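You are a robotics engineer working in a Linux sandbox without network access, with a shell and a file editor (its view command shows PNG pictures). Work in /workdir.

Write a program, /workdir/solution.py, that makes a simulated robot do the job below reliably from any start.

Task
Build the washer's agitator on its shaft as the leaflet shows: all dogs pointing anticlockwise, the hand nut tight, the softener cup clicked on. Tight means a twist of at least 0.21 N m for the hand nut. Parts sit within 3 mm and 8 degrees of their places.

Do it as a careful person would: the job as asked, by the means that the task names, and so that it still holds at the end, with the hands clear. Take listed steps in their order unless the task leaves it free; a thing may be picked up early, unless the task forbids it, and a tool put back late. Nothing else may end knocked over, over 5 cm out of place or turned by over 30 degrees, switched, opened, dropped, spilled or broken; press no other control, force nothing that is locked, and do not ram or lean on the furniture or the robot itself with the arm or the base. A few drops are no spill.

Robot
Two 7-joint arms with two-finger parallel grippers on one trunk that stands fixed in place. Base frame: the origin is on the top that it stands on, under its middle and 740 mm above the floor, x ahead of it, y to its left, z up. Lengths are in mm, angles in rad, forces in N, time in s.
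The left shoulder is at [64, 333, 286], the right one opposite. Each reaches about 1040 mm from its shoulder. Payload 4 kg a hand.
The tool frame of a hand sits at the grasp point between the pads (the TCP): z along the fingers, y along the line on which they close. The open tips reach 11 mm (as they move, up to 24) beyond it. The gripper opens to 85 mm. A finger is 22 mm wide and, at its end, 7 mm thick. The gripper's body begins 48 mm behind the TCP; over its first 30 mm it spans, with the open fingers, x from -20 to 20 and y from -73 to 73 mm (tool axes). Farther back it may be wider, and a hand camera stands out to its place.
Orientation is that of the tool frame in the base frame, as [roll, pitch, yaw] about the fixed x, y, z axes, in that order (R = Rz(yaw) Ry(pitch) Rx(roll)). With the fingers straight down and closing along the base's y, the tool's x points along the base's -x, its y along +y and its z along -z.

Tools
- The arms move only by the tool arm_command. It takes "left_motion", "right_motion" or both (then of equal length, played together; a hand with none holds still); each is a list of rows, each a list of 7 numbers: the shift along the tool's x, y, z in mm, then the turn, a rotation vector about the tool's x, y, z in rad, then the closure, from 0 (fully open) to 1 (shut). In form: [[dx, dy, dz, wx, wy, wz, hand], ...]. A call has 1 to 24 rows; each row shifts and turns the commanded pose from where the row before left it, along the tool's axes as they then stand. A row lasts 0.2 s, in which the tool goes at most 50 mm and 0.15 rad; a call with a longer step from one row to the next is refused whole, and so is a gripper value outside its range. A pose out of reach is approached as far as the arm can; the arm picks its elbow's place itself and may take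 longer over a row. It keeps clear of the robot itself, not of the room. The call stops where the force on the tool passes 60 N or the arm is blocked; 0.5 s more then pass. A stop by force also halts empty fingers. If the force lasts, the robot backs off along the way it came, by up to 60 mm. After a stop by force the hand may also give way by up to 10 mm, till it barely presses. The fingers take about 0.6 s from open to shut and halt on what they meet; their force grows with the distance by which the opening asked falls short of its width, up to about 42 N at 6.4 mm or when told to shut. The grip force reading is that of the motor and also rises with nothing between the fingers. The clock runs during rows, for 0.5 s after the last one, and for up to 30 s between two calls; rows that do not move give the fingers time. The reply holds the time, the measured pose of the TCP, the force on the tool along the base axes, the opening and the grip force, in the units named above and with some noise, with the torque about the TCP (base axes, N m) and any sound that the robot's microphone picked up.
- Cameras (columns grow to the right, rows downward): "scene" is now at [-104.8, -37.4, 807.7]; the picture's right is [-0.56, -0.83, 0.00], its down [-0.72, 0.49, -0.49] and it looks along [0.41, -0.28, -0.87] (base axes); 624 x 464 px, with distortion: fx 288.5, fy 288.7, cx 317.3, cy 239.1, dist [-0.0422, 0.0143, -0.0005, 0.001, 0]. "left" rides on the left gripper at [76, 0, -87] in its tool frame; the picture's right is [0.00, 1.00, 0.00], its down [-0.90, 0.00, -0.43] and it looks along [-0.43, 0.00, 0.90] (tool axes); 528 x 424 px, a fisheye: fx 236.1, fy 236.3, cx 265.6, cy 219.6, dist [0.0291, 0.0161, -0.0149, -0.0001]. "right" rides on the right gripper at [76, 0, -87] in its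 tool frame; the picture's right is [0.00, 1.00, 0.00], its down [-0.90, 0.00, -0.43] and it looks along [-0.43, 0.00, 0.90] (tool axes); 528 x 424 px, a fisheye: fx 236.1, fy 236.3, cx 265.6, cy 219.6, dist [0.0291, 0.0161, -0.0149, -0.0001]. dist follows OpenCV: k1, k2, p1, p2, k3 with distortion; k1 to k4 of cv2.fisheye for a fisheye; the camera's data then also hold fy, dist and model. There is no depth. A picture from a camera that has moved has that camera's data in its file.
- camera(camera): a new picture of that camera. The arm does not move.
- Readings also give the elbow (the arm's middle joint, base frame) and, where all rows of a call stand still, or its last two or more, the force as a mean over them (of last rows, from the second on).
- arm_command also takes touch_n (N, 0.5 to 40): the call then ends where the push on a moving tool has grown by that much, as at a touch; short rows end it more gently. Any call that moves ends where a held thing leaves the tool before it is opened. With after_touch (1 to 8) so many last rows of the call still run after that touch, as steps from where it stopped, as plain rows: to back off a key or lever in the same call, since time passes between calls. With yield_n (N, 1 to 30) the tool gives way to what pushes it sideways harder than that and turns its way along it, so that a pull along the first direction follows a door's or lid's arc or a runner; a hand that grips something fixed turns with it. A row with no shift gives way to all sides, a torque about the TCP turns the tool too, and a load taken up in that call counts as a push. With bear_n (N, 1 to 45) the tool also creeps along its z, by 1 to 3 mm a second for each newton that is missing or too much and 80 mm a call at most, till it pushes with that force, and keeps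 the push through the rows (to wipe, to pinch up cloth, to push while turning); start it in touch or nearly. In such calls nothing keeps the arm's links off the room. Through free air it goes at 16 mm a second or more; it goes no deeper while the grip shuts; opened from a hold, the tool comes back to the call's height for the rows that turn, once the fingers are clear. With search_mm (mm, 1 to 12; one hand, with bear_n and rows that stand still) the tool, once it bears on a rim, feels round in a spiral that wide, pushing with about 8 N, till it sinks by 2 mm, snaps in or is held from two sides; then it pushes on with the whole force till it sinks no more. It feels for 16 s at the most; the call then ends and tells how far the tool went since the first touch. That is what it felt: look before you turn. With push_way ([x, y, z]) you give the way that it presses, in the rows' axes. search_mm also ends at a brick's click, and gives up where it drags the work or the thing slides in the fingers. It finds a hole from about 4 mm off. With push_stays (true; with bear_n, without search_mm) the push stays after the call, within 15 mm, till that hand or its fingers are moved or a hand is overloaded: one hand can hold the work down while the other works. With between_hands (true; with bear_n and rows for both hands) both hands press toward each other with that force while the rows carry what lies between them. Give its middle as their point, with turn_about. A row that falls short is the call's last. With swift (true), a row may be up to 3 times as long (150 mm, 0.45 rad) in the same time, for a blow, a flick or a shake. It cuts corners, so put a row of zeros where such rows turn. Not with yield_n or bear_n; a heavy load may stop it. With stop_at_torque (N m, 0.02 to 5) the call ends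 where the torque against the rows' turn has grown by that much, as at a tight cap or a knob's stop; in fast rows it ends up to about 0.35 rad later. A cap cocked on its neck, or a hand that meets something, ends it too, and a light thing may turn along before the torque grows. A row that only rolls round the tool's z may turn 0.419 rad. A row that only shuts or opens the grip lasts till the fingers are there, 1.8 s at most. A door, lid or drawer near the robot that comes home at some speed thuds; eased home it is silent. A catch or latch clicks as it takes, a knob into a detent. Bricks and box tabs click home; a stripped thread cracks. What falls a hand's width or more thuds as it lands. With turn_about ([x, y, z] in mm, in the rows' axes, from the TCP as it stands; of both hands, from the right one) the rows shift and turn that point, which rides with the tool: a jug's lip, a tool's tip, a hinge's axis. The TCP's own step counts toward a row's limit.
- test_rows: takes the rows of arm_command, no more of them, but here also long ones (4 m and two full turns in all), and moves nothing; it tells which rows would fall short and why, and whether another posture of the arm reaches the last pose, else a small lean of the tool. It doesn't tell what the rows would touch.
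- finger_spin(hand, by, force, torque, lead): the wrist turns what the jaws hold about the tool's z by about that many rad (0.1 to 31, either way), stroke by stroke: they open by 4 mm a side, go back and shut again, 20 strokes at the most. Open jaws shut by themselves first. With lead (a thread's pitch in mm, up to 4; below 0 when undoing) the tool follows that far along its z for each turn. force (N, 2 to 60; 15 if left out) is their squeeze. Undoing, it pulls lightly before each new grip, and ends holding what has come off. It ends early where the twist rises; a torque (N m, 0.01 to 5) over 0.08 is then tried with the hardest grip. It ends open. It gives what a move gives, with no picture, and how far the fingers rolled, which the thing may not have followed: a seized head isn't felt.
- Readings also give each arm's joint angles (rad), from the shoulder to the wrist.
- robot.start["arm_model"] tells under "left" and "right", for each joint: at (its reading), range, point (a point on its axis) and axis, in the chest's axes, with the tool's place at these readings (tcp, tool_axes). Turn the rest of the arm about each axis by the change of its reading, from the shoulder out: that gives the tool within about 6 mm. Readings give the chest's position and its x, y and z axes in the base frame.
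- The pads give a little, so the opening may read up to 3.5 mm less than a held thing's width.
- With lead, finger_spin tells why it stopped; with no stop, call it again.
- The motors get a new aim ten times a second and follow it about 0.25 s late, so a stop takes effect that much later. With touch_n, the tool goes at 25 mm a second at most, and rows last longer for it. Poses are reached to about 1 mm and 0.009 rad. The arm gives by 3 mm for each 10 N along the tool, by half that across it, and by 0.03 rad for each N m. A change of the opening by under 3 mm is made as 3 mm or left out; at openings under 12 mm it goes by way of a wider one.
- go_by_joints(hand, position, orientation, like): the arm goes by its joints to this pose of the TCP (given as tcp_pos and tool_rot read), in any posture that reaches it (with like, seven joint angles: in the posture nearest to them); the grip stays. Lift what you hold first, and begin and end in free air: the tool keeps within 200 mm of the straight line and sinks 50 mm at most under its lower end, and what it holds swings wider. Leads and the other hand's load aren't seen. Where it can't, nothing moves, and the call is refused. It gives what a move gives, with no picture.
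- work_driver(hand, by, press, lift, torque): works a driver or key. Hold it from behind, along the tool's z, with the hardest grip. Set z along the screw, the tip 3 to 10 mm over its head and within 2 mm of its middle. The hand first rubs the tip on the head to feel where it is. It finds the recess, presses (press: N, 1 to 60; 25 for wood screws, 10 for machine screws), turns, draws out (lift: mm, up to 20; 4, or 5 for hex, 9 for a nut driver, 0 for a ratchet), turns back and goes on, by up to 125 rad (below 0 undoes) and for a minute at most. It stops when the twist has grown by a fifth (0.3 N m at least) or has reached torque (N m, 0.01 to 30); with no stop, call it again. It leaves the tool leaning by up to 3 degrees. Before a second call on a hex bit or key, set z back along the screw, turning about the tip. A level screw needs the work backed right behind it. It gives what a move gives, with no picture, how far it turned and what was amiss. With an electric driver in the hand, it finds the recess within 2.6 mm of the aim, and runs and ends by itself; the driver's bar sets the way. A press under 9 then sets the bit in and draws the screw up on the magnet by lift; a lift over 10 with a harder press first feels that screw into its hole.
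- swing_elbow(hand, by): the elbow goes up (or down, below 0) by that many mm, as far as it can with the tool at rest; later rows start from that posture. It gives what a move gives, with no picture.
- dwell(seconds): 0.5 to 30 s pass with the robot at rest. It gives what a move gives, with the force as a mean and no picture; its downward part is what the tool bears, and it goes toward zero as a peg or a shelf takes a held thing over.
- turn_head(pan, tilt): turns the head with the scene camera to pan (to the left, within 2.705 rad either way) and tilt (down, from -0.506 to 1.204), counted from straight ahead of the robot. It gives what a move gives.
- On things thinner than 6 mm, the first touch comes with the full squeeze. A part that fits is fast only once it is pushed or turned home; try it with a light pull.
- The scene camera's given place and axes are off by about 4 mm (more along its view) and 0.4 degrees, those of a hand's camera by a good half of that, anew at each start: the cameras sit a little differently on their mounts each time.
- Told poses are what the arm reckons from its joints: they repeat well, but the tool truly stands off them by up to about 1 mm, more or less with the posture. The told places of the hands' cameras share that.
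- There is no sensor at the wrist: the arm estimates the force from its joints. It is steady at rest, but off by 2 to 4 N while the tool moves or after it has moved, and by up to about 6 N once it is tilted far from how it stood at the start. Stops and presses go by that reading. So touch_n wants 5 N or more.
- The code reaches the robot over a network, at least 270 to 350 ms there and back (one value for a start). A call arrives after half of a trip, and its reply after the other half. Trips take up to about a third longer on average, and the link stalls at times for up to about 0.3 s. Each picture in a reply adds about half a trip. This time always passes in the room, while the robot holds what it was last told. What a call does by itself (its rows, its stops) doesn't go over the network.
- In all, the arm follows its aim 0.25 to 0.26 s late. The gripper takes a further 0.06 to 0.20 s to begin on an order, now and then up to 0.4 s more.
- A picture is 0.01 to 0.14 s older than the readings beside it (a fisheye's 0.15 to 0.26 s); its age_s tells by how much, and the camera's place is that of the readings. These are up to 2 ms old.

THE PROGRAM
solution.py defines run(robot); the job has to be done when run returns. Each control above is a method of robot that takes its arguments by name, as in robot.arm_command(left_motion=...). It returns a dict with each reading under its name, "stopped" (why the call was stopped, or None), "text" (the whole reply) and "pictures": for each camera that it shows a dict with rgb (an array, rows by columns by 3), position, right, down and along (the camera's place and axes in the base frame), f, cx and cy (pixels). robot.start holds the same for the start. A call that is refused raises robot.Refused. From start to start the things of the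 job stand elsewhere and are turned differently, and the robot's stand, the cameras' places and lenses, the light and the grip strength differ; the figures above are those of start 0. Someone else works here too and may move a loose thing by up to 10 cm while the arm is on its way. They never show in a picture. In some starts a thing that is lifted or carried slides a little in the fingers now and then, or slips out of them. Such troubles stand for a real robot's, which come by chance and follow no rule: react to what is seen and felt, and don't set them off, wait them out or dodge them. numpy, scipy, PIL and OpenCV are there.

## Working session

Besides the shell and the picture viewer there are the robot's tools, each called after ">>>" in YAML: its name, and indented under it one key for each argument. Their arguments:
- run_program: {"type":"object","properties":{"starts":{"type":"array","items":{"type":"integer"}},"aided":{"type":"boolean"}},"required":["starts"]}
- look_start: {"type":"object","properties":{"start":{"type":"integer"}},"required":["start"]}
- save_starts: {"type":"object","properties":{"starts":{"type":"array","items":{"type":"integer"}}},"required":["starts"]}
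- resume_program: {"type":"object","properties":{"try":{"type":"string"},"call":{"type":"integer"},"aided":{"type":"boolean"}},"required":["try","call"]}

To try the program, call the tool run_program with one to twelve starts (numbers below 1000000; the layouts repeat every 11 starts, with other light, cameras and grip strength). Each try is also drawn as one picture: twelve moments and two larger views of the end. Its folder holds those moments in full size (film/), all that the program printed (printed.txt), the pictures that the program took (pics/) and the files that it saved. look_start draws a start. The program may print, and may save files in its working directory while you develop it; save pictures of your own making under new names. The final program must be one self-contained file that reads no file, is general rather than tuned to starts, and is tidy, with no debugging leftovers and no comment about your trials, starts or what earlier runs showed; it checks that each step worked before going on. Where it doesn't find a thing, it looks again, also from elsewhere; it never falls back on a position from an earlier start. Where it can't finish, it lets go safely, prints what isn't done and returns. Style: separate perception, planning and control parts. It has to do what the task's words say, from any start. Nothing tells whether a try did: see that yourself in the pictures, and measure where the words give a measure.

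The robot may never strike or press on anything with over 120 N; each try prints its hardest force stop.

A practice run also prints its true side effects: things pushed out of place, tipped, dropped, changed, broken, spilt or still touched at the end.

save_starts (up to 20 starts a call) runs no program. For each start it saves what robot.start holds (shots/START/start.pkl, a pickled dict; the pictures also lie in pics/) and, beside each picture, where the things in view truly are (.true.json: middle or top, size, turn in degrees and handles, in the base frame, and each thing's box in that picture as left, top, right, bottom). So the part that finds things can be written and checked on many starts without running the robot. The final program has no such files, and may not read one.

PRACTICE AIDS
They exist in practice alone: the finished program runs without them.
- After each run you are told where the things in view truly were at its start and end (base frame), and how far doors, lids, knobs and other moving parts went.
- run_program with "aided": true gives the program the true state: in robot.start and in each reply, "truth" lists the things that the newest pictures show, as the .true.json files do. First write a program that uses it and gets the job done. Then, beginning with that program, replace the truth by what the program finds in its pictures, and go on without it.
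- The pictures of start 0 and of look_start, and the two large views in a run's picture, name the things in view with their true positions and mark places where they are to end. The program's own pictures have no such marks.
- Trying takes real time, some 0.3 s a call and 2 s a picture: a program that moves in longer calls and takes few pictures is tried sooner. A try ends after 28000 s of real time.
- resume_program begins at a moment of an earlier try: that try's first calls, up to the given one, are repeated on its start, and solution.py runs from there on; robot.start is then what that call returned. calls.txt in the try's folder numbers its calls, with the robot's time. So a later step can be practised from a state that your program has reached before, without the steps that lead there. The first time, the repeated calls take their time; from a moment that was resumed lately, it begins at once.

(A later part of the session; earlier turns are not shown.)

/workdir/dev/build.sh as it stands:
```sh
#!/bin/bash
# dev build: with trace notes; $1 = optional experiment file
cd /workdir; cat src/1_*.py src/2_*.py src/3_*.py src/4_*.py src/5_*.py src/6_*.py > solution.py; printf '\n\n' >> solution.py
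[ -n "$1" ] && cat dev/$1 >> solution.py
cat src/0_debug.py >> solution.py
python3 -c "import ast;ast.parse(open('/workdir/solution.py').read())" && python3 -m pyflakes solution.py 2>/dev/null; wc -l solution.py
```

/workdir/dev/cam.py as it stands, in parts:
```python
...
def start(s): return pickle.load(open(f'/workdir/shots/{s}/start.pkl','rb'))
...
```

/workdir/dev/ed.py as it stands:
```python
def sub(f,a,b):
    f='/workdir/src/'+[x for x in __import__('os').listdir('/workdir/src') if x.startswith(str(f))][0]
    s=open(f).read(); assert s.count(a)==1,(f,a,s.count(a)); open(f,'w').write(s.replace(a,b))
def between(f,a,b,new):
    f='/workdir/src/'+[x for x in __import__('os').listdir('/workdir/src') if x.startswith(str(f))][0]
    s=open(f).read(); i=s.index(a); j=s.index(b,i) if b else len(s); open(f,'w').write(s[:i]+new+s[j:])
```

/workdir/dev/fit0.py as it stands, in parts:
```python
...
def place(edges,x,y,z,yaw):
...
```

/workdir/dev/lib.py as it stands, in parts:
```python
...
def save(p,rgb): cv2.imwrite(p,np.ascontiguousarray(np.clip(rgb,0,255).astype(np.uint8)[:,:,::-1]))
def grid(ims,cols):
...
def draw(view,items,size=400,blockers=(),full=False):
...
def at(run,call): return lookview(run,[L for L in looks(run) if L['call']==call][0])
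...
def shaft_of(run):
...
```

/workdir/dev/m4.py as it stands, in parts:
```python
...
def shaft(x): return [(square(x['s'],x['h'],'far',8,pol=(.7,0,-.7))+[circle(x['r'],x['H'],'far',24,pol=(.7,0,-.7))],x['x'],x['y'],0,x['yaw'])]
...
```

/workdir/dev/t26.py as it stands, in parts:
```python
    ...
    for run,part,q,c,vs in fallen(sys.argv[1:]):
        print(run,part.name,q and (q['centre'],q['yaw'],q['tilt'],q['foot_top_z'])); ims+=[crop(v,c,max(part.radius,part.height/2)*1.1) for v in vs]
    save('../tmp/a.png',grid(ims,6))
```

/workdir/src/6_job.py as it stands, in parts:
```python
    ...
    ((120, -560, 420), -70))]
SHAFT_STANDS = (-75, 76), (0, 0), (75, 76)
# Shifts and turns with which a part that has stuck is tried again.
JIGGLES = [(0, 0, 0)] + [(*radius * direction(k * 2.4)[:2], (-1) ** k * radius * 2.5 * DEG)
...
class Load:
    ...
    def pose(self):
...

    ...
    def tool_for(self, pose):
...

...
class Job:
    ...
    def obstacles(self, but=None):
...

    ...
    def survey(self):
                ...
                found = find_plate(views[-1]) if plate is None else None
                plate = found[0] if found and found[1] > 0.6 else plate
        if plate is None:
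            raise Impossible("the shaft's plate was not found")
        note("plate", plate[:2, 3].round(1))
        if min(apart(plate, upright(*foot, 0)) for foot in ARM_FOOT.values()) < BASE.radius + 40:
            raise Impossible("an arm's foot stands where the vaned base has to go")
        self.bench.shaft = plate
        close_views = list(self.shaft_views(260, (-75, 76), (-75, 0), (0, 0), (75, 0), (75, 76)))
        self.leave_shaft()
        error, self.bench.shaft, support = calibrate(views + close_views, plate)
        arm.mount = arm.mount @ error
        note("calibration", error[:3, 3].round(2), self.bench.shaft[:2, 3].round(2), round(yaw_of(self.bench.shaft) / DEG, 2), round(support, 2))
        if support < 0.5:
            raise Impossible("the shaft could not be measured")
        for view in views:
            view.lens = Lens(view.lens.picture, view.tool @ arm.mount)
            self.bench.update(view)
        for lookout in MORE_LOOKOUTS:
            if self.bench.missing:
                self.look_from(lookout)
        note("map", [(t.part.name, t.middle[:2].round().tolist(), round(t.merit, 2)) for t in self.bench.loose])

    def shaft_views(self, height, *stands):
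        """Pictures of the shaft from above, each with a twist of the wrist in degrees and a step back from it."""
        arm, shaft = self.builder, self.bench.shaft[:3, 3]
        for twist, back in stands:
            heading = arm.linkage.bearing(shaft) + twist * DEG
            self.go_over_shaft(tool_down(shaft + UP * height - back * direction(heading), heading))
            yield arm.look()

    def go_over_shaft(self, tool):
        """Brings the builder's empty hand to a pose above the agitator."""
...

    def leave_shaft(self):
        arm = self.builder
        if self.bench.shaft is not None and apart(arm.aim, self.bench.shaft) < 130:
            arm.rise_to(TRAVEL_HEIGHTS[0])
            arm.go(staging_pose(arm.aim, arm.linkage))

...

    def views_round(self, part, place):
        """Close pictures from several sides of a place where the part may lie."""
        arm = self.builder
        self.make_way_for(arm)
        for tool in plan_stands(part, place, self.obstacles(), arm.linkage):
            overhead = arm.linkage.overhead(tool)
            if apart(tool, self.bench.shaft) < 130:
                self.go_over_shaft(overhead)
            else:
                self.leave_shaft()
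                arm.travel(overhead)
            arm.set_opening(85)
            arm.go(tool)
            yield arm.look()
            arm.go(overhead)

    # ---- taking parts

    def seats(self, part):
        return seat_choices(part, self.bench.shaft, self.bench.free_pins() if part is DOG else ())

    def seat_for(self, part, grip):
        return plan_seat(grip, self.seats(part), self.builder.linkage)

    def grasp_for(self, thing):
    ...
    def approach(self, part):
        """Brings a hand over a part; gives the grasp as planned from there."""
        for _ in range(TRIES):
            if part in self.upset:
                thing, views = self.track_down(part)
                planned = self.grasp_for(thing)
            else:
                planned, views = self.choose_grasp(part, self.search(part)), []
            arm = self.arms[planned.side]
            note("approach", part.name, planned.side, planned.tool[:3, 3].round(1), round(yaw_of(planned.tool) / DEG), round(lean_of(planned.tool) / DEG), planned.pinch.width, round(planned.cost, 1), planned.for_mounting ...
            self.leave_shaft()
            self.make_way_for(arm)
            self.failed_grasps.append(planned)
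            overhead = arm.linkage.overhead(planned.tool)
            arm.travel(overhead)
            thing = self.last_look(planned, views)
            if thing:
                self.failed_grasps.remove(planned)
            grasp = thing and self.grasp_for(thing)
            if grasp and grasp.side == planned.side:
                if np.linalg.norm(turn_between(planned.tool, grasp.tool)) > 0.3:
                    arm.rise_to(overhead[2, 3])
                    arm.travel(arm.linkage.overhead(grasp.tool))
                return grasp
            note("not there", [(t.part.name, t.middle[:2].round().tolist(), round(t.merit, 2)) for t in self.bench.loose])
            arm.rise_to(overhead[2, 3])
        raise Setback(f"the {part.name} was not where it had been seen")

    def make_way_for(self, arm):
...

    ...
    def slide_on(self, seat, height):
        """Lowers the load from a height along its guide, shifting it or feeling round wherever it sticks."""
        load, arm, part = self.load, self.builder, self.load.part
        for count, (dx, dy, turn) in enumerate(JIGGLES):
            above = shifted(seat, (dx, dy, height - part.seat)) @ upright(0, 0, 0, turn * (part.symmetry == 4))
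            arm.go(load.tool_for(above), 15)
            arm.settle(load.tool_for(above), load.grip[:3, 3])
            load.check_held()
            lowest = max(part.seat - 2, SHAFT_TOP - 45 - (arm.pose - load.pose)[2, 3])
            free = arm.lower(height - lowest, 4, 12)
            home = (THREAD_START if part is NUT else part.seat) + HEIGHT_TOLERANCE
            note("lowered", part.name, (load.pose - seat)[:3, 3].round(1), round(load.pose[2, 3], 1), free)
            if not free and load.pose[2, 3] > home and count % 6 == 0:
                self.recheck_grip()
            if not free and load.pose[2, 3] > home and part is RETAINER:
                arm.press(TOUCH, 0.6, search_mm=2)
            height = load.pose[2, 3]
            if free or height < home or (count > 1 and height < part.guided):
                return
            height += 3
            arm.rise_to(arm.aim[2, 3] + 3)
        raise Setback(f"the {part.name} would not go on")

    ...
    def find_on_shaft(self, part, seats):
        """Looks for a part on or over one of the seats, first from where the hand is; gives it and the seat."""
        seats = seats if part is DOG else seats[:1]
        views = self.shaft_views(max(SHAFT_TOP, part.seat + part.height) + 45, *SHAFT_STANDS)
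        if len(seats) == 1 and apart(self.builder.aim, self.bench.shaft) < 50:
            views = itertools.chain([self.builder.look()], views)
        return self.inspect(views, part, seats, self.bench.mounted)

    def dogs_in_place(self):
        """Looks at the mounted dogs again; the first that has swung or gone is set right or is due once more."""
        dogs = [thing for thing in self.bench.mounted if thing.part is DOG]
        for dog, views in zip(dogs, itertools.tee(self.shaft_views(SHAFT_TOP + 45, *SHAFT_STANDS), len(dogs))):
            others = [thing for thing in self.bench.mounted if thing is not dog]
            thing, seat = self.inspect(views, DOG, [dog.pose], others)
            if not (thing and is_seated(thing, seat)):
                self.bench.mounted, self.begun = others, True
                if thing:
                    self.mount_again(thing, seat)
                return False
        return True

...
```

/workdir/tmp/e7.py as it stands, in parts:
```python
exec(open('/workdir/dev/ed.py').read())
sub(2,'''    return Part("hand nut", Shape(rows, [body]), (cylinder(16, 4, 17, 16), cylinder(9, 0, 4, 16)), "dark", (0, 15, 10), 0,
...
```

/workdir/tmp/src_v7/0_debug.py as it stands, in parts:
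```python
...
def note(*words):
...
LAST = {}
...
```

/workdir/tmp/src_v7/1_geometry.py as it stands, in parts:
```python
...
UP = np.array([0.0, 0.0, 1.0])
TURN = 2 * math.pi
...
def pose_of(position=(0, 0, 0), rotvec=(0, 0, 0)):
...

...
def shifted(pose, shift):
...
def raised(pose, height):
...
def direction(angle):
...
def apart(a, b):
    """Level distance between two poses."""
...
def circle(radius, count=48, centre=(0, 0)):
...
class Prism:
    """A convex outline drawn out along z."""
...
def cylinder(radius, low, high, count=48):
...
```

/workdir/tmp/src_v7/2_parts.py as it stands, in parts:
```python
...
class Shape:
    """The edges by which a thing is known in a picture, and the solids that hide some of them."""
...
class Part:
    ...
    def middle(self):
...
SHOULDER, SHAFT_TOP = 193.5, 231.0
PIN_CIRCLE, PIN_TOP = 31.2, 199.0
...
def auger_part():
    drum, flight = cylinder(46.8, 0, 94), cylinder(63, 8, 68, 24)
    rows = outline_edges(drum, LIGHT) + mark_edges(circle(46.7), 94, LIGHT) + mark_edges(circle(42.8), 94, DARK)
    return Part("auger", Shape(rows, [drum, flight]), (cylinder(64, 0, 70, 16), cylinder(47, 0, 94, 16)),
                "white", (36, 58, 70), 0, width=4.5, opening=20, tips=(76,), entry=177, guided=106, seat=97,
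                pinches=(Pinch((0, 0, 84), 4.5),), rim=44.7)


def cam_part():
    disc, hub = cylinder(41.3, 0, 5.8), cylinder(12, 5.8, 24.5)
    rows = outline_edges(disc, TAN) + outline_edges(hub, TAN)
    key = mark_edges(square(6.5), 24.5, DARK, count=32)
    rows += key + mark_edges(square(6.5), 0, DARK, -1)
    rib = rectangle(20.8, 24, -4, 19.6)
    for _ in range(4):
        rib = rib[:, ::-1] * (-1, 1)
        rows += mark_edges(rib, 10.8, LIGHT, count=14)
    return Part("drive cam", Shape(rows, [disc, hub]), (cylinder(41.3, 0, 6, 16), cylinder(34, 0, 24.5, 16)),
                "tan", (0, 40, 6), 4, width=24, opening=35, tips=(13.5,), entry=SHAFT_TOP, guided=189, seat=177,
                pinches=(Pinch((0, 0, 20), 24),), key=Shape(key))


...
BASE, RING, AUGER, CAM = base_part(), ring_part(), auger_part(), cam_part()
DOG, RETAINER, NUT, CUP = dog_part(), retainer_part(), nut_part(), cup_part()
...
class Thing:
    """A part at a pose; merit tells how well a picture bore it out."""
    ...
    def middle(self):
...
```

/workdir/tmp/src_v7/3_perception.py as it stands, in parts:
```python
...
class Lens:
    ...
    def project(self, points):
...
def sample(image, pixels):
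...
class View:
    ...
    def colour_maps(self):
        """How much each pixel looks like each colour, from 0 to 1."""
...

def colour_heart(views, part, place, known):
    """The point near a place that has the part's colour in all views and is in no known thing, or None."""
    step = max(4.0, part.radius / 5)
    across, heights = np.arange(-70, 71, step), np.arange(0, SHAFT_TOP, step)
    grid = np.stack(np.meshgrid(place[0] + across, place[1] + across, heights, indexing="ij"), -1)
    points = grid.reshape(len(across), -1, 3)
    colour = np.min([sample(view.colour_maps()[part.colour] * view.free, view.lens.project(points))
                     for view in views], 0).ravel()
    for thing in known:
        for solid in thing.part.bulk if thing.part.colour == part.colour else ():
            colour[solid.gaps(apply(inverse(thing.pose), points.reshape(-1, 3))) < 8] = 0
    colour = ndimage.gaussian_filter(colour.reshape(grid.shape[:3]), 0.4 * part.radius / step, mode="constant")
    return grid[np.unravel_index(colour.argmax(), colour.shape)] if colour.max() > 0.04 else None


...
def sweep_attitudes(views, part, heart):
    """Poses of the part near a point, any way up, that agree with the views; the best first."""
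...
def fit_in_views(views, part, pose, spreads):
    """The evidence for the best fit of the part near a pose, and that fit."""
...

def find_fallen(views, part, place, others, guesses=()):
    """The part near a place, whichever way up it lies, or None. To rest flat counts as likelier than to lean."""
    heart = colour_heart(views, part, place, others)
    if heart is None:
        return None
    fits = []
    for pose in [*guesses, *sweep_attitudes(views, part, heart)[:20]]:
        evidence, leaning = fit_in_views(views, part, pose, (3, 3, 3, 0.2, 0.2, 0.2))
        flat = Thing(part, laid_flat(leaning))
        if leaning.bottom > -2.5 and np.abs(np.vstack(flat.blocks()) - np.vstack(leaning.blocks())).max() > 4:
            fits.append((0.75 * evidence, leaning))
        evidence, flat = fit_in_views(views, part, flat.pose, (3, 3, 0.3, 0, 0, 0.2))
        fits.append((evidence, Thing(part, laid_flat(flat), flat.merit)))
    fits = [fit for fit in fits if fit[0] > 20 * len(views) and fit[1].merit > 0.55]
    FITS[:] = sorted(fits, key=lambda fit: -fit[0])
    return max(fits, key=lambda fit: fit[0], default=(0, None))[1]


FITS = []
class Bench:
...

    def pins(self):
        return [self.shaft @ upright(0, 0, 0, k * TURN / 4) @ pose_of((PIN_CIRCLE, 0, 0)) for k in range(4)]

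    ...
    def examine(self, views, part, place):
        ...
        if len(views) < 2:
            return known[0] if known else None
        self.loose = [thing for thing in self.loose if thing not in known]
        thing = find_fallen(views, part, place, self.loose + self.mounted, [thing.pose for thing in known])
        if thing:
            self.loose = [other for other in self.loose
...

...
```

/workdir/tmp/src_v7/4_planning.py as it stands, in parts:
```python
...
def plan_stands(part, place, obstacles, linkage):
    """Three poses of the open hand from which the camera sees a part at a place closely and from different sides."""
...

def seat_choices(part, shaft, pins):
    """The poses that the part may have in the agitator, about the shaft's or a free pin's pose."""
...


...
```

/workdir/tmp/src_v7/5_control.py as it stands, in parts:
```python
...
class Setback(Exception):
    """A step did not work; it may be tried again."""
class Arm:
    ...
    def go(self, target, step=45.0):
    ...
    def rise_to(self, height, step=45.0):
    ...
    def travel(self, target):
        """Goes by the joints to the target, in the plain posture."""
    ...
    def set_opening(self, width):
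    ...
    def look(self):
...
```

```bash
cd /workdir; ls dev; cat dev/x_upset.py dev/x_tip.py; sed -n 118,130p runs/049_start99/calls.txt | cut -c1-150; cat > tmp/t100.py <<'E'
exec(open('/workdir/dev/lib.py').read())
run='049_start99'; sh=shaft_of(run)
views=[at(run,c) for c in (133,138,143)]
mounted=[Thing(BASE,raised(sh,12))]
t0=time.time()
print(colour_heart(views,RING,np.array([199,-251,0.]),mounted))
t=find_fallen(views,RING,np.array([199,-251,0.]),mounted); print(time.time()-t0)
print(t and (t.middle,t.pose[:3,2],t.merit),[(round(e),f.middle.round(),round(f.merit,2)) for e,f in FITS[:5]])
if t: save('/workdir/tmp/a.png',grid([draw(v,[(RING.shape,t.pose)],400) for v in views],3))
E
python3 tmp/t100.py
```

```text
__pycache__
build.sh
cam.py
col.py
e1.py
e2.py
e3.py
e4.py
e5.py
ed.py
ex0.py
ex1.py
final.py
fit0.py
kin.py
lib.py
m1.py
m2.py
m3.py
m4.py
m5.py
sheet.py
t1.py
t10.py
t11.py
t12.py
t13.py
t14.py
t15.py
t16.py
t17.py
t18.py
t19.py
t2.py
t20.py
t21.py
t22.py
t23.py
t24.py
t25.py
t26.py
t27.py
t28.py
t29.py
t3.py
t30.py
t31.py
t32.py
t33.py
t34.py
t35.py
t36.py
t37.py
t38.py
t39.py
t4.py
t40.py
t41.py
t5.py
t6.py
t7.py
t8.py
t9.py
x_drop.py
x_lean.py
x_tip.py
x_upset.py

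_init = Job.__init__
def _init2(self, robot):
    _init(self, robot)
    self.upset = set(LEAFLET_ORDER)
Job.__init__ = _init2
def lay(job, thing, pinch, sense, pick_lean, place_lean):
    """dev: tips a standing or lying part over by a controlled amount; gives the pose it was let go in"""
    global righting_lean
    part = thing.part; arm = job.builder
    hs = list(pinch_headings(thing, pinch))
    b = arm.linkage.bearing(thing.middle)
    heading = hs[sense] if len(hs) == 2 else min(hs, key=lambda h: abs(wrap(h - b)))
    tool = tool_down(apply(thing.pose, pinch.point), heading, pick_lean * DEG) @ pose_of((0, 0, 5 - finger_reach(pinch.width)))
    if arm.linkage.posture(tool) is None or arm.linkage.overhead(tool) is None or clearance(apply(tool, hand_points(pinch.width + 10)), [Obstacle(x) for x in job.bench.blocks(but=thing)]) < 2: return None
    g = Grasp(thing, BUILDER, tool, pinch, pinch.width + 10, 0, False)
    job.leave_shaft(); arm.travel(arm.linkage.overhead(tool)); arm.go(raised(tool, 60))
    job.pick(g)
    old = righting_lean; righting_lean = lambda grip, pinch, lean: (place_lean * DEG, 0)
    try: job.set_down()
    finally: righting_lean = old
    return job.bench.loose[-1]
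_add = Job.add
LAID = set()
def add(job, part):
    arm = job.builder
    if part in (DOG, NUT) and part not in LAID:
        LAID.add(part)
        for k, t in enumerate(job.bench.known(part)):
            try:
                job.leave_shaft(); job.builder.travel(tool_down(t.middle + UP * 250, arm.linkage.bearing(t.middle))); arm.go(raised(arm.aim, -110)); v = arm.look(); arm.go(raised(arm.aim, 110))
                f = fit_on_table(v, t, 10)
                if not f: continue
                t.pose = f.pose
                n = lay(job, t, t.part.pinches[1 if t.part is DOG else 0], k % 2, 20, -67)
                note("LAID", n and (n.middle.round(1), n.pose[2, :3].round(2)))
            except (Setback, Impossible) as s:
                note("SETBACK", s); job.recover()
        job.upset.add(part)
        note("LAYING DONE")
    _add(job, part)
Job.add = add
118 209.7 s arm_command
119 211.1 s dwell
120 211.4 s camera
121 213.1 s arm_command
122 214.5 s arm_command
123 216.0 s arm_command
124 217.8 s arm_command
125 219.1 s dwell
126 219.5 s camera
127 221.7 s dwell
128 222.0 s camera
129 223.2 s arm_command
130 226.0 s arm_command
[ 182.22265846 -273.69097026   23.65451487]
0.7228505611419678
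None []
```

```bash
cd /workdir; cat > tmp/t100.py <<'E'
exec(open('/workdir/dev/lib.py').read())
run='049_start99'; sh=shaft_of(run)
views=[at(run,c) for c in (133,138,143)]
part=RING; place=np.array([199,-251,0.])
step = max(4.0, part.radius / 5)
across, heights = np.arange(-70, 71, step), np.arange(0, SHAFT_TOP, step)
grid_ = np.stack(np.meshgrid(place[0] + across, place[1] + across, heights, indexing="ij"), -1)
points = grid_.reshape(len(across), -1, 3)
colour = np.min([sample(view.colour_maps()[part.colour] * view.free, view.lens.project(points)) for view in views], 0).ravel()
c = ndimage.gaussian_filter(colour.reshape(grid_.shape[:3]), 0.4 * part.radius / step, mode="constant")
pk=np.argwhere((c==ndimage.maximum_filter(c,5))&(c>0.01))
for p in sorted(pk,key=lambda p:-c[tuple(p)])[:8]: print(grid_[tuple(p)].round(),c[tuple(p)].round(3))
save('/workdir/tmp/a.png',grid([np.dstack([v.colour_maps()['dark']*v.free*255]*3) for v in views]+[v.rgb for v in views],3))
for z in (160,175,190):
    fits=[fit_in_views(views,part,p,(3,3,3,.2,.2,.2)) for p in sweep_attitudes(views,part,np.array([200,-250,z]))[:20]]
    e,f=max(fits,key=lambda f:f[0]); print(z,round(e),f.middle.round(1),f.pose[:3,2].round(2),f.merit)
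E
python3 tmp/t100.py
```

```text
[ 182. -274.   24.] 0.366
[ 200. -262.  166.] 0.322
[ 153. -232.   18.] 0.228
[ 194. -226.  160.] 0.223
[ 176. -226.  124.] 0.223
160 163 [ 197.1 -243.7  171.4] [-0.23  0.6   0.77] 0.7959183673469388
175 8 [ 198.7 -245.9  173.1] [-0.1   0.42  0.9 ] 0.5102040816326531
190 9 [ 199.1 -241.8  191.1] [ 0.34 -0.44  0.83] 0.4897959183673469
```

View /workdir/tmp/a.png

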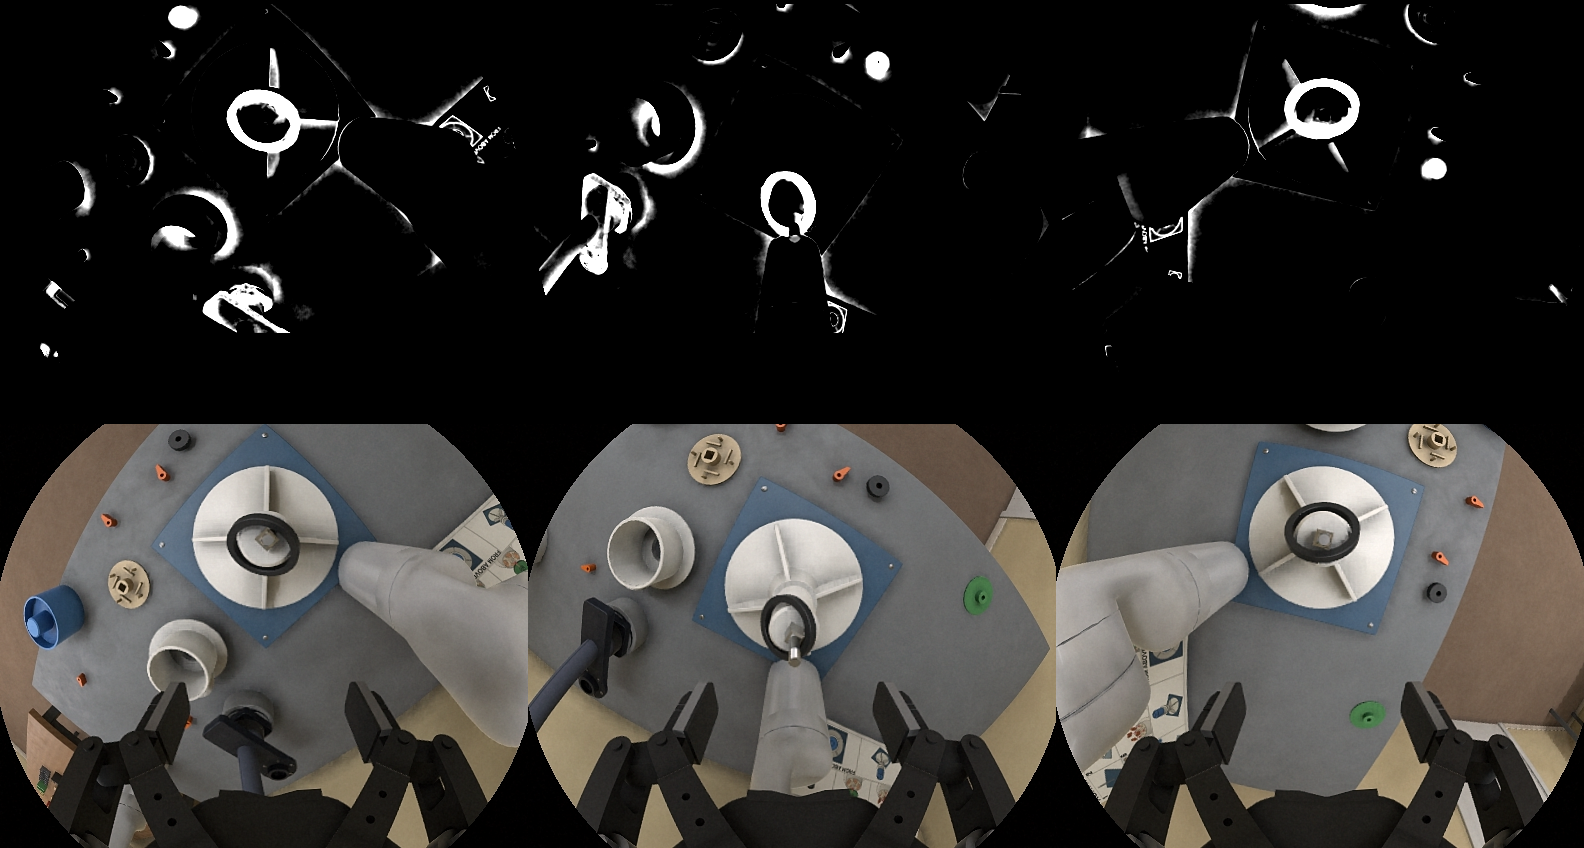

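```bash
cd /workdir; cat > tmp/e.py <<'E'
exec(open('/workdir/dev/ed.py').read())
sub(2,'''    return Part("auger", Shape(rows, [drum, flight]), (cylinder(64, 0, 70, 16), cylinder(47, 0, 94, 16)),
''','''    inner, outer = circle(42, 16), circle(47, 16)
    wall = [Prism(np.array([inner[k - 1], outer[k - 1], outer[k], inner[k]]), 0, 94) for k in range(16)]
    return Part("auger", Shape(rows, [drum, flight]), (cylinder(64, 0, 70, 16), *wall),
''')
sub(2,'''    return Part("drive cam", Shape(rows, [disc, hub]), (cylinder(41.3, 0, 6, 16), cylinder(34, 0, 24.5, 16)),
''','''    pins = [Prism(circle(2.6, 6, PIN_CIRCLE * direction(k * TURN / 4)[:2]), 0, 22) for k in range(4)]
    bulk = cylinder(41.3, 0, 6, 16), cylinder(32, 0, 11, 16), cylinder(12, 0, 24.5, 16), *pins
    return Part("drive cam", Shape(rows, [disc, hub]), bulk,
''')
between(3,'def find_fallen','    fits = []\n    for pose in [*guesses','''def find_fallen(views, part, hearts, guesses=()):
    """The part near one of some points, whichever way up it lies, or None. To rest flat is likelier than to lean."""
''')
sub(3,'''    for pose in [*guesses, *sweep_attitudes(views, part, heart)[:20]]:
''','''    for pose in [*guesses, *(pose for heart in hearts for pose in sweep_attitudes(views, part, heart)[:20])]:
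''')
sub(3,'''        thing = find_fallen(views, part, place, self.loose + self.mounted, [thing.pose for thing in known])
''','''        hearts = colour_hearts(views, part, place, self.loose + self.mounted)
        if self.at_shaft(place) and part is not DOG and not known:
            hearts += [self.shaft[:3, 3] + UP * z for z in part.middle[2] + np.arange(part.seat, part.entry + 10, 10)]
        thing = find_fallen(views, part, hearts, [thing.pose for thing in known]) if hearts else None
''')
sub(3,'''def colour_heart(views, part, place, known):
    """The point near a place that has the part's colour in all views and is in no known thing, or None."""''',
'''def colour_hearts(views, part, place, known):
    """The point near a place, if there is one, that has the part's colour in all views and is in no known thing."""''')
sub(3,'''    return grid[np.unravel_index(colour.argmax(), colour.shape)] if colour.max() > 0.04 else None
''','''    return [grid[np.unravel_index(colour.argmax(), colour.shape)]] if colour.max() > 0.04 else []
''')
sub(3,'''    def pins(self):
''','''    def at_shaft(self, place):
        return np.hypot(*(place[:2] - self.shaft[:2, 3])) < 60

    def pins(self):
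''')
between(6,'    def views_round','    # ---- taking parts','''    def views_round(self, part, place):
        """Close pictures from several sides of a place where the part may lie."""
        arm = self.builder
        if self.bench.at_shaft(place):
            yield from self.shaft_views(viewing_height(part), *ALL_SHAFT_STANDS[:4])
            return
        for tool in plan_stands(part, place, self.obstacles(), arm.linkage):
            overhead = self.go_overhead(arm, tool)
            arm.set_opening(85)
            arm.go(tool)
            yield arm.look()
            arm.go(overhead)

''')
sub(6,'''    def leave_shaft(self):
''','''    def go_overhead(self, arm, tool):
        """Brings an empty hand high over a pose; gives the pose that it has there."""
        overhead = arm.linkage.overhead(tool)
        if arm is self.builder and apart(tool, self.bench.shaft) < 130:
            self.go_over_shaft(overhead)
        else:
            self.leave_shaft()
            self.make_way_for(arm)
            arm.travel(overhead)
        return overhead

    def leave_shaft(self):
''')
sub(6,'''            self.leave_shaft()
            self.make_way_for(arm)
            self.failed_grasps.append(planned)
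            overhead = arm.linkage.overhead(planned.tool)
            arm.travel(overhead)
''','''            self.failed_grasps.append(planned)
            overhead = self.go_overhead(arm, planned.tool)
''')
sub(6,'''                    arm.travel(arm.linkage.overhead(grasp.tool))
''','''                    self.go_overhead(arm, grasp.tool)
''')
sub(6,'''SHAFT_STANDS = (-75, 76), (0, 0), (75, 76)
''','''# Stands over the shaft: a twist of the wrist in degrees and a step back from the shaft.
ALL_SHAFT_STANDS = (-75, 76), (-75, 0), (0, 0), (75, 0), (75, 76)
SHAFT_STANDS = ALL_SHAFT_STANDS[::2]
''')
sub(6,'''self.shaft_views(260, (-75, 76), (-75, 0), (0, 0), (75, 0), (75, 76))''','''self.shaft_views(260, *ALL_SHAFT_STANDS)''')
sub(6,'''        """Pictures of the shaft from above, each with a twist of the wrist in degrees and a step back from it."""''',
'''        """Pictures of the shaft from above, one from each stand."""''')
sub(6,'''self.shaft_views(max(SHAFT_TOP, part.seat + part.height) + 45, *SHAFT_STANDS)''','''self.shaft_views(viewing_height(part), *SHAFT_STANDS)''')
sub(6,'''self.shaft_views(SHAFT_TOP + 45, *SHAFT_STANDS)''','''self.shaft_views(viewing_height(DOG), *SHAFT_STANDS)''')
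sub(6,'''            if free or height < home or (count > 1 and height < part.guided):
''','''            if free or height < max(home, part.guided):
''')
sub(4,'''def seat_choices(part''','''def viewing_height(part):
    """The height at which the hand passes over a part on the shaft, however high that has stuck."""
    return max(SHAFT_TOP, part.entry + part.height) + 45


def seat_choices(part''')
E
python3 tmp/e.py; cat dev/x_drop.py; grep -n "find_fallen\|colour_heart" src/*.py
```

```text
def run(robot):
    job = Job(robot); job.survey(); arm = job.builder
    rng = np.random.default_rng(int(abs(robot.start['right_tcp_pos'][0]) * 10))
    high = rng.random() < 0.5 if False else HIGH
    for part in (BASE, RING, AUGER) + ((CAM,) if high else ()):
        job.add(part)
    for part in ((DOG, DOG, DOG, DOG, RETAINER, NUT, CUP) if high else (CAM, DOG, DOG, DOG, RETAINER, NUT, CUP)):
        try:
            job.fetch(part); load = job.load
            seat = job.seat_for(part, load.grip)
            points = np.vstack([hand_points(arm.width), apply(load.grip, part.filling)])
            path = plan_carry(arm.aim, load.tool_for(seat), points, [Obstacle(b) for b in job.bench.blocks()], Obstacle(job.bench.table), arm.linkage)
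            if high:
                fine = [p for a, b in zip(path, path[1:]) for p in steps_between(a, b, 22)]
                first = next(i for i, p in enumerate(fine) if (p @ load.grip)[2, 3] > 50 and apart(p, job.bench.shaft) < 220)
                k = int(rng.integers(first, len(fine) - 1))
                arm.follow([path[0]] + fine[:k + 1], 22)
            else:
                place = free_places(part, [Obstacle(b) for b in job.bench.blocks()], Obstacle(job.bench.table), job.linkages)[0]
                job.carry(upright(*place, arm.linkage.bearing(place) + 90 * DEG - yaw_of(load.tool_for(np.eye(4)))))
                arm.rise_to(100 + (40 if part is CUP else 0))
                arm.go(arm.aim @ pose_of(rotvec=(0, (100 if part in (CAM, RETAINER, NUT) else rng.uniform(60, 100)) * DEG, 0)))
                if part in (CAM, RETAINER, NUT): arm.go(arm.aim @ pose_of(rotvec=(0, 0, 0)))
            at = load.pose
            arm.set_opening(min(part.width + 30, 85)); job.load = None
            arm.rise_to(300)
            arm.set_opening(85)
            note("DROPPED", part.name, at[:3, 3].round())
            c = at[:3, 3] * (1, 1, 0); b = arm.linkage.bearing(c)
            if not high: arm.go(tool_down(c + UP * 300, b))
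            view = arm.look(); T = [q for q in LAST['truth'] if q['name'].split()[-1] == part.name.split()[-1] and q['centre'][2] > -50]
            old = [t.middle for t in job.bench.loose if t.part is part] + SEEN.get(part.name, [])
            T = [q for q in T if all(np.linalg.norm(np.array(q['centre']) - o) > 8 for o in old)]
            note("TRUTH", T)
            if T:
                c = np.array(min(T, key=lambda q: np.linalg.norm(np.array(q['centre']) - c))['centre']); SEEN.setdefault(part.name, []).append(c); b = arm.linkage.bearing(c)
                z = 280 if np.hypot(*(c[:2] - job.bench.shaft[:2, 3])) < 170 else 130 + part.height * 0.5
                for tw in (-60, 0, 60):
                    tool = tool_down((c[0], c[1], z), b + tw * DEG)
                    arm.go(raised(tool, arm.aim[2, 3] - z)); arm.go(tool); arm.look(); note("FALLEN", part.name, c.tolist())
                job.bench.loose.append(Thing(CUP if part is CUP else CAM, upright(c[0], c[1], 0), 5.0)) if False else None
                job.bench.mounted_extra = None
                EXTRA.append(apply(upright(c[0], c[1], 0), cylinder(part.radius + 5, 0, part.height + 10, 8).corners))
                arm.rise_to(320)
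        except Setback as s:
            note("SETBACK", s); job.recover()
SEEN = {}; EXTRA = []
_sb = Bench.blocks
Bench.blocks = lambda self, but=None: _sb(self, but) + EXTRA
_up = Bench.update
def _update(self, view):
    _up(self, view); self.loose = [t for t in self.loose if all(np.linalg.norm((t.middle - c)[:2]) > 25 for cs in SEEN.values() for c in cs)]
Bench.update = _update
Job.search = lambda self, parts, lookouts: None
HIGH = False
src/3_perception.py:362:def colour_hearts(views, part, place, known):
src/3_perception.py:419:def find_fallen(views, part, hearts, guesses=()):
src/3_perception.py:504:        hearts = colour_hearts(views, part, place, self.loose + self.mounted)
src/3_perception.py:507:        thing = find_fallen(views, part, hearts, [thing.pose for thing in known]) if hearts else None
```

```bash
cd /workdir; cat > dev/x_hang.py <<'E'
_put_on = Job.put_on
DROPS = collections.Counter()
def put_on(job, seat, height):
    load, arm = job.load, job.builder
    part = load.part
    rng = np.random.default_rng(int(abs(job.robot.start['right_tcp_pos'][0]) * 10 + job.bench.shaft[0, 3] * 1000 + len(job.bench.mounted)))
    if part in WHICH and DROPS[len(job.bench.mounted)] == 0 and (part is not DOG or len(job.bench.mounted) in (4, 7)):
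        DROPS[len(job.bench.mounted)] += 1
        off = rng.uniform(2, 9) * direction(rng.uniform(0, TURN))
        z = (rng.uniform(205, 235) if part in (RING, DOG) else rng.uniform(236, 246))
        arm.go(load.tool_for(shifted(seat, off + UP * (z - part.seat))), 15)
        arm.go(arm.aim @ pose_of(rotvec=(0, rng.uniform(-0.15, 0.15), 0)), 15)
        arm.set_opening(load.width + 8); load.width = 1000
        arm.rise_to(arm.aim[2, 3] + 40)
        arm.look()
        note("DROPPED", part.name, off.round(1), round(z), [(q['name'], q['centre'], q.get('foot_top_z')) for q in LAST.get('truth', []) if q['name'].split()[-1] == part.name.split()[-1]])
        raise Setback("dev drop")
    _put_on(job, seat, height)
Job.put_on = put_on
WHICH = (RING, CAM, DOG, RETAINER, NUT)
E
dev/build.sh x_hang.py
```

```text
2096 solution.py
```

>>> run_program:
  starts: [99,91,100,97]
  aided: true

```text
start 99: the program ran to its end; ended at 536 s after 339 calls; force stops 0; side effects: none; picture: runs/050_start99/film.png
truly, at the start (base frame, mm): vaned base middle [171.0, -612.0, 83.0], turned 70.0 degrees; thrust ring middle [323.0, -410.0, 4.0], turned 33.0 degrees; spiral auger middle [165.0, -35.0, 47.0], turned 94.0 degrees; drive cam middle [321.0, -46.0, 12.0], turned 97.0 degrees; agitator dog middle [68.0, 118.0, 9.0], turned 15.0 degrees; agitator dog middle [386.0, -222.0, 9.0], turned -106.0 degrees; agitator dog middle [311.0, 223.0, 9.0], turned 51.0 degrees; agitator dog middle [416.0, -110.0, 9.0], turned -92.0 degrees; dog retainer middle [378.0, -551.0, 8.0], turned -159.0 degrees; hand nut middle [401.0, -276.0, 9.0], turned -53.0 degrees; softener cup middle [417.0, 99.0, 48.0], turned 148.0 degrees
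truly, at the end (base frame, mm): vaned base middle [200.0, -250.0, 95.0], turned 179.0 degrees; thrust ring middle [200.0, -242.0, 172.0], turned 111.0 degrees; spiral auger middle [165.0, -35.0, 47.0], turned 94.0 degrees; drive cam middle [321.0, -46.0, 12.0], turned 97.0 degrees; agitator dog middle [68.0, 118.0, 9.0], turned 15.0 degrees; agitator dog middle [386.0, -222.0, 9.0], turned -106.0 degrees; agitator dog middle [311.0, 223.0, 9.0], turned 51.0 degrees; agitator dog middle [416.0, -110.0, 9.0], turned -92.0 degrees; dog retainer middle [378.0, -551.0, 8.0], turned -159.0 degrees; hand nut middle [401.0, -276.0, 9.0], turned -53.0 degrees; softener cup middle [417.0, 99.0, 48.0], turned 148.0 degrees
Trying again: dev drop.
Trying again: the fingers did not close on the thrust ring.
Trying again: the fingers did not close on the thrust ring.
Trying again: something is in the hand's way.
Trying again: something is in the hand's way.
Trying again: something is in the hand's way.
Trying again: something is in the hand's way.
Trying again: the fingers did not close on the thrust ring.
Trying again: something is in the hand's way.
Stopped: the thrust ring could not be mounted. Not mounted: thrust ring, auger, drive cam, dog, dog, dog, dog, retainer, hand nut, softener cup.
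calls 339

start 91: the program ran to its end; ended at 581 s after 354 calls; force stops 0; side effects: none; picture: runs/050_start91/film.png
truly, at the start (base frame, mm): vaned base middle [165.0, -663.0, 83.0], turned 125.0 degrees; thrust ring middle [410.0, -284.0, 4.0], turned 130.0 degrees; spiral auger middle [143.0, -9.0, 47.0], turned 75.0 degrees; drive cam middle [375.0, -30.0, 12.0], turned -21.0 degrees; agitator dog middle [420.0, 94.0, 9.0], turned -39.0 degrees; agitator dog middle [341.0, 123.0, 9.0], turned 106.0 degrees; agitator dog middle [249.0, -42.0, 9.0], turned 9.0 degrees; agitator dog middle [392.0, 185.0, 9.0], turned -180.0 degrees; dog retainer middle [387.0, -425.0, 8.0], turned 17.0 degrees; hand nut middle [390.0, -169.0, 9.0], turned -172.0 degrees; softener cup middle [8.0, 138.0, 48.0], turned 0.0 degrees
truly, at the end (base frame, mm): vaned base middle [200.0, -250.0, 95.0], turned -93.0 degrees; thrust ring middle [207.0, -248.0, 172.0], turned 136.0 degrees; spiral auger middle [143.0, -9.0, 47.0], turned 75.0 degrees; drive cam middle [375.0, -30.0, 12.0], turned -21.0 degrees; agitator dog middle [420.0, 94.0, 9.0], turned -39.0 degrees; agitator dog middle [341.0, 123.0, 9.0], turned 106.0 degrees; agitator dog middle [249.0, -42.0, 9.0], turned 9.0 degrees; agitator dog middle [392.0, 185.0, 9.0], turned -180.0 degrees; dog retainer middle [387.0, -425.0, 8.0], turned 17.0 degrees; hand nut middle [390.0, -169.0, 9.0], turned -172.0 degrees; softener cup middle [8.0, 138.0, 48.0], turned 0.0 degrees
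Trying again: the fingers did not close on the vaned base.
Trying again: dev drop.
Trying again: the fingers met something on the way to the thrust ring.
Trying again: the fingers met something on the way to the thrust ring.
Trying again: the fingers met something on the way to the thrust ring.
Trying again: the fingers met something on the way to the thrust ring.
Trying again: the fingers met something on the way to the thrust ring.
Trying again: the fingers met something on the way to the thrust ring.
Trying again: the fingers met something on the way to the thrust ring.
Trying again: the fingers met something on the way to the thrust ring.
Stopped: the thrust ring could not be mounted. Not mounted: thrust ring, auger, drive cam, dog, dog, dog, dog, retainer, hand nut, softener cup.
calls 354

start 100: the program ran to its end; ended at 678 s after 345 calls; force stops 0; side effects: none; picture: runs/050_start100/film.png
truly, at the start (base frame, mm): vaned base middle [187.0, -560.0, 83.0], turned 75.0 degrees; thrust ring middle [404.0, -223.0, 4.0], turned 0.0 degrees; spiral auger middle [136.0, 12.0, 47.0], turned 93.0 degrees; drive cam middle [366.0, -56.0, 12.0], turned -138.0 degrees; agitator dog middle [388.0, 173.0, 9.0], turned -22.0 degrees; agitator dog middle [234.0, -29.0, 9.0], turned 180.0 degrees; agitator dog middle [318.0, 114.0, 9.0], turned -21.0 degrees; agitator dog middle [430.0, -154.0, 9.0], turned 163.0 degrees; dog retainer middle [380.0, -556.0, 8.0], turned 21.0 degrees; hand nut middle [379.0, 95.0, 9.0], turned -67.0 degrees; softener cup middle [201.0, 236.0, 48.0], turned -74.0 degrees
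truly, at the end (base frame, mm): vaned base middle [200.0, -250.0, 95.0], turned -180.0 degrees; thrust ring middle [201.0, -249.0, 93.0], turned 18.0 degrees; spiral auger middle [201.0, -250.0, 144.0], turned 48.0 degrees; drive cam middle [210.0, -250.0, 231.0], turned -124.0 degrees; agitator dog middle [388.0, 173.0, 9.0], turned -22.0 degrees; agitator dog middle [234.0, -29.0, 9.0], turned 180.0 degrees; agitator dog middle [318.0, 114.0, 9.0], turned -21.0 degrees; agitator dog middle [430.0, -154.0, 9.0], turned 163.0 degrees; dog retainer middle [380.0, -556.0, 8.0], turned 21.0 degrees; hand nut middle [379.0, 95.0, 9.0], turned -67.0 degrees; softener cup middle [201.0, 236.0, 48.0], turned -74.0 degrees
Trying again: dev drop.
Trying again: dev drop.
Stopped: the drive cam was not found where it can be taken. Not mounted: drive cam, dog, dog, dog, dog, retainer, hand nut, softener cup.
calls 345

start 97: the program ran to its end; ended at 725 s after 472 calls; force stops 0; side effects: none; picture: runs/050_start97/film.png
truly, at the start (base frame, mm): vaned base middle [165.0, -526.0, 83.0], turned 177.0 degrees; thrust ring middle [399.0, -286.0, 4.0], turned 17.0 degrees; spiral auger middle [152.0, -24.0, 47.0], turned 95.0 degrees; drive cam middle [340.0, -35.0, 12.0], turned -62.0 degrees; agitator dog middle [357.0, 105.0, 9.0], turned -8.0 degrees; agitator dog middle [348.0, 179.0, 9.0], turned -146.0 degrees; agitator dog middle [356.0, -121.0, 9.0], turned -49.0 degrees; agitator dog middle [278.0, 79.0, 9.0], turned 50.0 degrees; dog retainer middle [357.0, -398.0, 8.0], turned 16.0 degrees; hand nut middle [381.0, -209.0, 9.0], turned 174.0 degrees; softener cup middle [180.0, 170.0, 48.0], turned 15.0 degrees
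truly, at the end (base frame, mm): vaned base middle [201.0, -251.0, 95.0], turned -90.0 degrees; thrust ring middle [205.0, -245.0, 173.0], turned 17.0 degrees; spiral auger middle [152.0, -24.0, 47.0], turned 95.0 degrees; drive cam middle [340.0, -35.0, 12.0], turned -62.0 degrees; agitator dog middle [357.0, 105.0, 9.0], turned -8.0 degrees; agitator dog middle [348.0, 179.0, 9.0], turned -146.0 degrees; agitator dog middle [356.0, -121.0, 9.0], turned -49.0 degrees; agitator dog middle [278.0, 79.0, 9.0], turned 50.0 degrees; dog retainer middle [357.0, -398.0, 8.0], turned 16.0 degrees; hand nut middle [381.0, -209.0, 9.0], turned 174.0 degrees; softener cup middle [180.0, 170.0, 48.0], turned 15.0 degrees
Trying again: dev drop.
Trying again: the thrust ring is not seen in its seat.
Trying again: the thrust ring is not seen in its seat.
Trying again: the fingers met something on the way to the thrust ring.
Trying again: the thrust ring is not seen in its seat.
Trying again: the thrust ring is not seen in its seat.
Trying again: the fingers met something on the way to the thrust ring.
Trying again: the thrust ring is not seen in its seat.
Trying again: the thrust ring is not seen in its seat.
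Stopped: the thrust ring could not be mounted. Not mounted: thrust ring, auger, drive cam, dog, dog, dog, dog, retainer, hand nut, softener cup.
calls 472
```

```bash
cd /workdir; for s in 99 91 97; do echo == $s; grep -v '^    ' runs/050_start$s/trace.txt | sed -n '/DROPPED/,$p' | cut -c1-200 | head -24; done; echo; grep -v '^    ' runs/050_start100/trace.txt | sed -n '/DROPPED/,$p' | cut -c1-200 | grep -v searched| head -40
```

```text
== 99
DROPPED thrust ring [0.3 6.7 0. ] 231 [('thrust ring', [200.0, -242.0, 172.0], [144.0, 199.0])]
SETBACK dev drop
confirm thrust ring 1 (array([ 1.4,  0.8, 85.2]), 0.0, 0.56, 0)
confirm thrust ring 2 None
confirm thrust ring 2 (array([ 0.1,  0.2, 81.9]), 0.0, 0.58, 0)
confirm thrust ring 3 None
take again thrust ring [ 0.   0.  81.9] 0.0
SETBACK the fingers did not close on the thrust ring
confirm thrust ring 1 (array([-0.7,  0.2, 80.6]), 0.0, 0.58, 0)
confirm thrust ring 2 None
confirm thrust ring 2 (array([ 0.6,  0.5, 83.3]), 0.0, 0.56, 0)
confirm thrust ring 3 None
take again thrust ring [ 0.   0.  83.3] 0.0
SETBACK the fingers did not close on the thrust ring
confirm thrust ring 1 (array([-0.1, -0.4, 82.3]), 0.0, 0.59, 0)
confirm thrust ring 2 (array([ 0. , -0.3, 82.4]), 0.0, 0.56, 0)
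confirm thrust ring 3 None
confirm thrust ring 3 None
take again thrust ring [ 0.   0.  82.4] 0.0
SETBACK something is in the hand's way
confirm thrust ring 1 (array([ 1.2,  0.6, 85.4]), 0.0, 0.58, 0)
confirm thrust ring 2 None
confirm thrust ring 2 (array([ 1. ,  0.5, 84.8]), 0.0, 0.56, 0)
confirm thrust ring 3 None
== 91
DROPPED thrust ring [ 5.9 -0.2  0. ] 221 [('thrust ring', [207.0, -248.0, 172.0], [142.0, 202.0])]
SETBACK dev drop
confirm thrust ring 1 (array([-0.4, -0.2, 57.4]), 0.0, 0.66, 0)
confirm thrust ring 2 None
confirm thrust ring 2 (array([-0.2,  0.2, 58.1]), 0.0, 0.64, 0)
confirm thrust ring 3 (array([-0.7,  0.1, 56.8]), 0.0, 0.6, 0)
take again thrust ring [ 0.   0.  56.8] 0.0
SETBACK the fingers met something on the way to the thrust ring
confirm thrust ring 1 (array([-0.3,  0.5, 59.5]), 0.0, 0.66, 0)
confirm thrust ring 2 None
confirm thrust ring 2 (array([-0.4,  0.3, 57.6]), 0.0, 0.66, 0)
confirm thrust ring 3 (array([-0.6,  0.2, 57. ]), 0.0, 0.62, 0)
take again thrust ring [ 0.  0. 57.] 0.0
SETBACK the fingers met something on the way to the thrust ring
confirm thrust ring 1 (array([-1. ,  0.8, 54.9]), 0.0, 0.73, 0)
confirm thrust ring 2 (array([-0.9,  0.6, 54.6]), 0.0, 0.62, 0)
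confirm thrust ring 3 (array([-0.9,  0.6, 55.3]), 0.0, 0.61, 0)
confirm thrust ring 4 (array([-0.6,  0.5, 56.8]), 0.0, 0.59, 0)
take again thrust ring [ 0.   0.  56.8] 0.0
SETBACK the fingers met something on the way to the thrust ring
confirm thrust ring 1 (array([-0.3,  0.4, 59.2]), 0.0, 0.62, 0)
confirm thrust ring 2 None
confirm thrust ring 2 (array([-0.4,  0.5, 57.6]), 0.0, 0.65, 0)
confirm thrust ring 3 (array([-0.7,  0.3, 55.7]), 0.0, 0.61, 0)
== 97
DROPPED thrust ring [0.2 2.  0. ] 227 [('thrust ring', [205.0, -245.0, 172.0], [147.0, 197.0])]
SETBACK dev drop
confirm thrust ring 1 (array([ 1.8,  1.7, 70.6]), 0.0, 0.62, 0)
confirm thrust ring 2 None
confirm thrust ring 2 (array([ 1.4,  0.8, 65.4]), 0.0, 0.63, 0)
confirm thrust ring 3 (array([ 1.9,  1.2, 68.1]), 0.0, 0.61, 0)
take again thrust ring [ 0.   0.  68.1] 0.0
recheck None
lowered thrust ring [ 0.  -0.3 71.4] 160.4 True
confirm thrust ring 1 (array([ 2. ,  1.1, 71.1]), 0.0, 0.63, 0)
confirm thrust ring 2 None
confirm thrust ring 2 (array([ 2.3,  2. , 75. ]), 0.0, 0.64, 0)
confirm thrust ring 3 (array([ 1.7,  0.3, 67.4]), 0.0, 0.56, 0)
SETBACK the thrust ring is not seen in its seat
confirm thrust ring 1 None
confirm thrust ring 1 (array([ 2.1,  0.5, 68.6]), 0.0, 0.62, 0)
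confirm thrust ring 2 None
take again thrust ring [ 0.   0.  68.6] 0.0
recheck None
lowered thrust ring [-0.1  0.  71.6] 160.6 True
confirm thrust ring 1 (array([ 2. ,  0.5, 68.9]), 0.0, 0.66, 0)
confirm thrust ring 2 None
confirm thrust ring 2 (array([ 2.1,  0.5, 69.1]), 0.0, 0.64, 0)
confirm thrust ring 3 (array([ 2.1,  0.3, 68.6]), 0.0, 0.58, 0)

DROPPED thrust ring [2.1 0.  0. ] 230 [('thrust ring', [201.0, -250.0, 93.0], [89.0, 97.0])]
SETBACK dev drop
confirm thrust ring 1 (array([ 0.1,  0.2, -0.6]), 0.0, 0.98, 0)
confirm thrust ring 1 (array([ 0.2,  0.2, -0.7]), 0.0, 0.98, 0)
approach auger right [180.4   1.3 100.4] 75 0 4.5 0.1 True
grip auger [ -0.54 -44.83  99.88] 74.8 0.77 moved [-0.16  0.08]
carry [231, 231, 231, 135, 135, 135, 135, 135, 172, 187, 199, 199, 207, 212, 292, 292, 346, 346, 346, 346, 346, 346, 346]
recheck None
lowered auger [-0.1  0.4  0.3] 97.3 True
confirm auger 1 (array([1.1, 0.3, 0.7]), 0.0, 0.89, -45)
approach drive cam right [365.1 -54.2  37.7] 45 0 24 0.1 True
grip drive cam [-0.28 -0.05 37.9 ] 3.7 0.76 moved [-0.15 -0.07]
carry [73, 73, 73, 73, 73, 110, 125, 220, 244, 244, 284, 284, 284, 284, 284, 284]
recheck None
DROPPED drive cam [ 5.8 -5.5  0. ] 240 [('drive cam', [210.0, -250.0, 231.0], [176.0, 285.0])]
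SETBACK dev drop
confirm drive cam 1 None
confirm drive cam 1 None
confirm drive cam 1 None
confirm drive cam 1 None
examined drive cam [203.0, -255.0, 0.0] 4 None
examined drive cam [130.0, -575.0, 6.0] 3 None
examined drive cam [495.0, -585.0, 6.0] 3 None
examined drive cam [100.0, 85.0, 6.0] 3 None
examined drive cam [118.0, 48.0, 6.0] 3 None
examined drive cam [-30.0, -160.0, 6.0] 3 None
examined drive cam [295.0, -508.0, 6.0] 3 None
examined drive cam [260.0, -535.0, 6.0] 3 None
```

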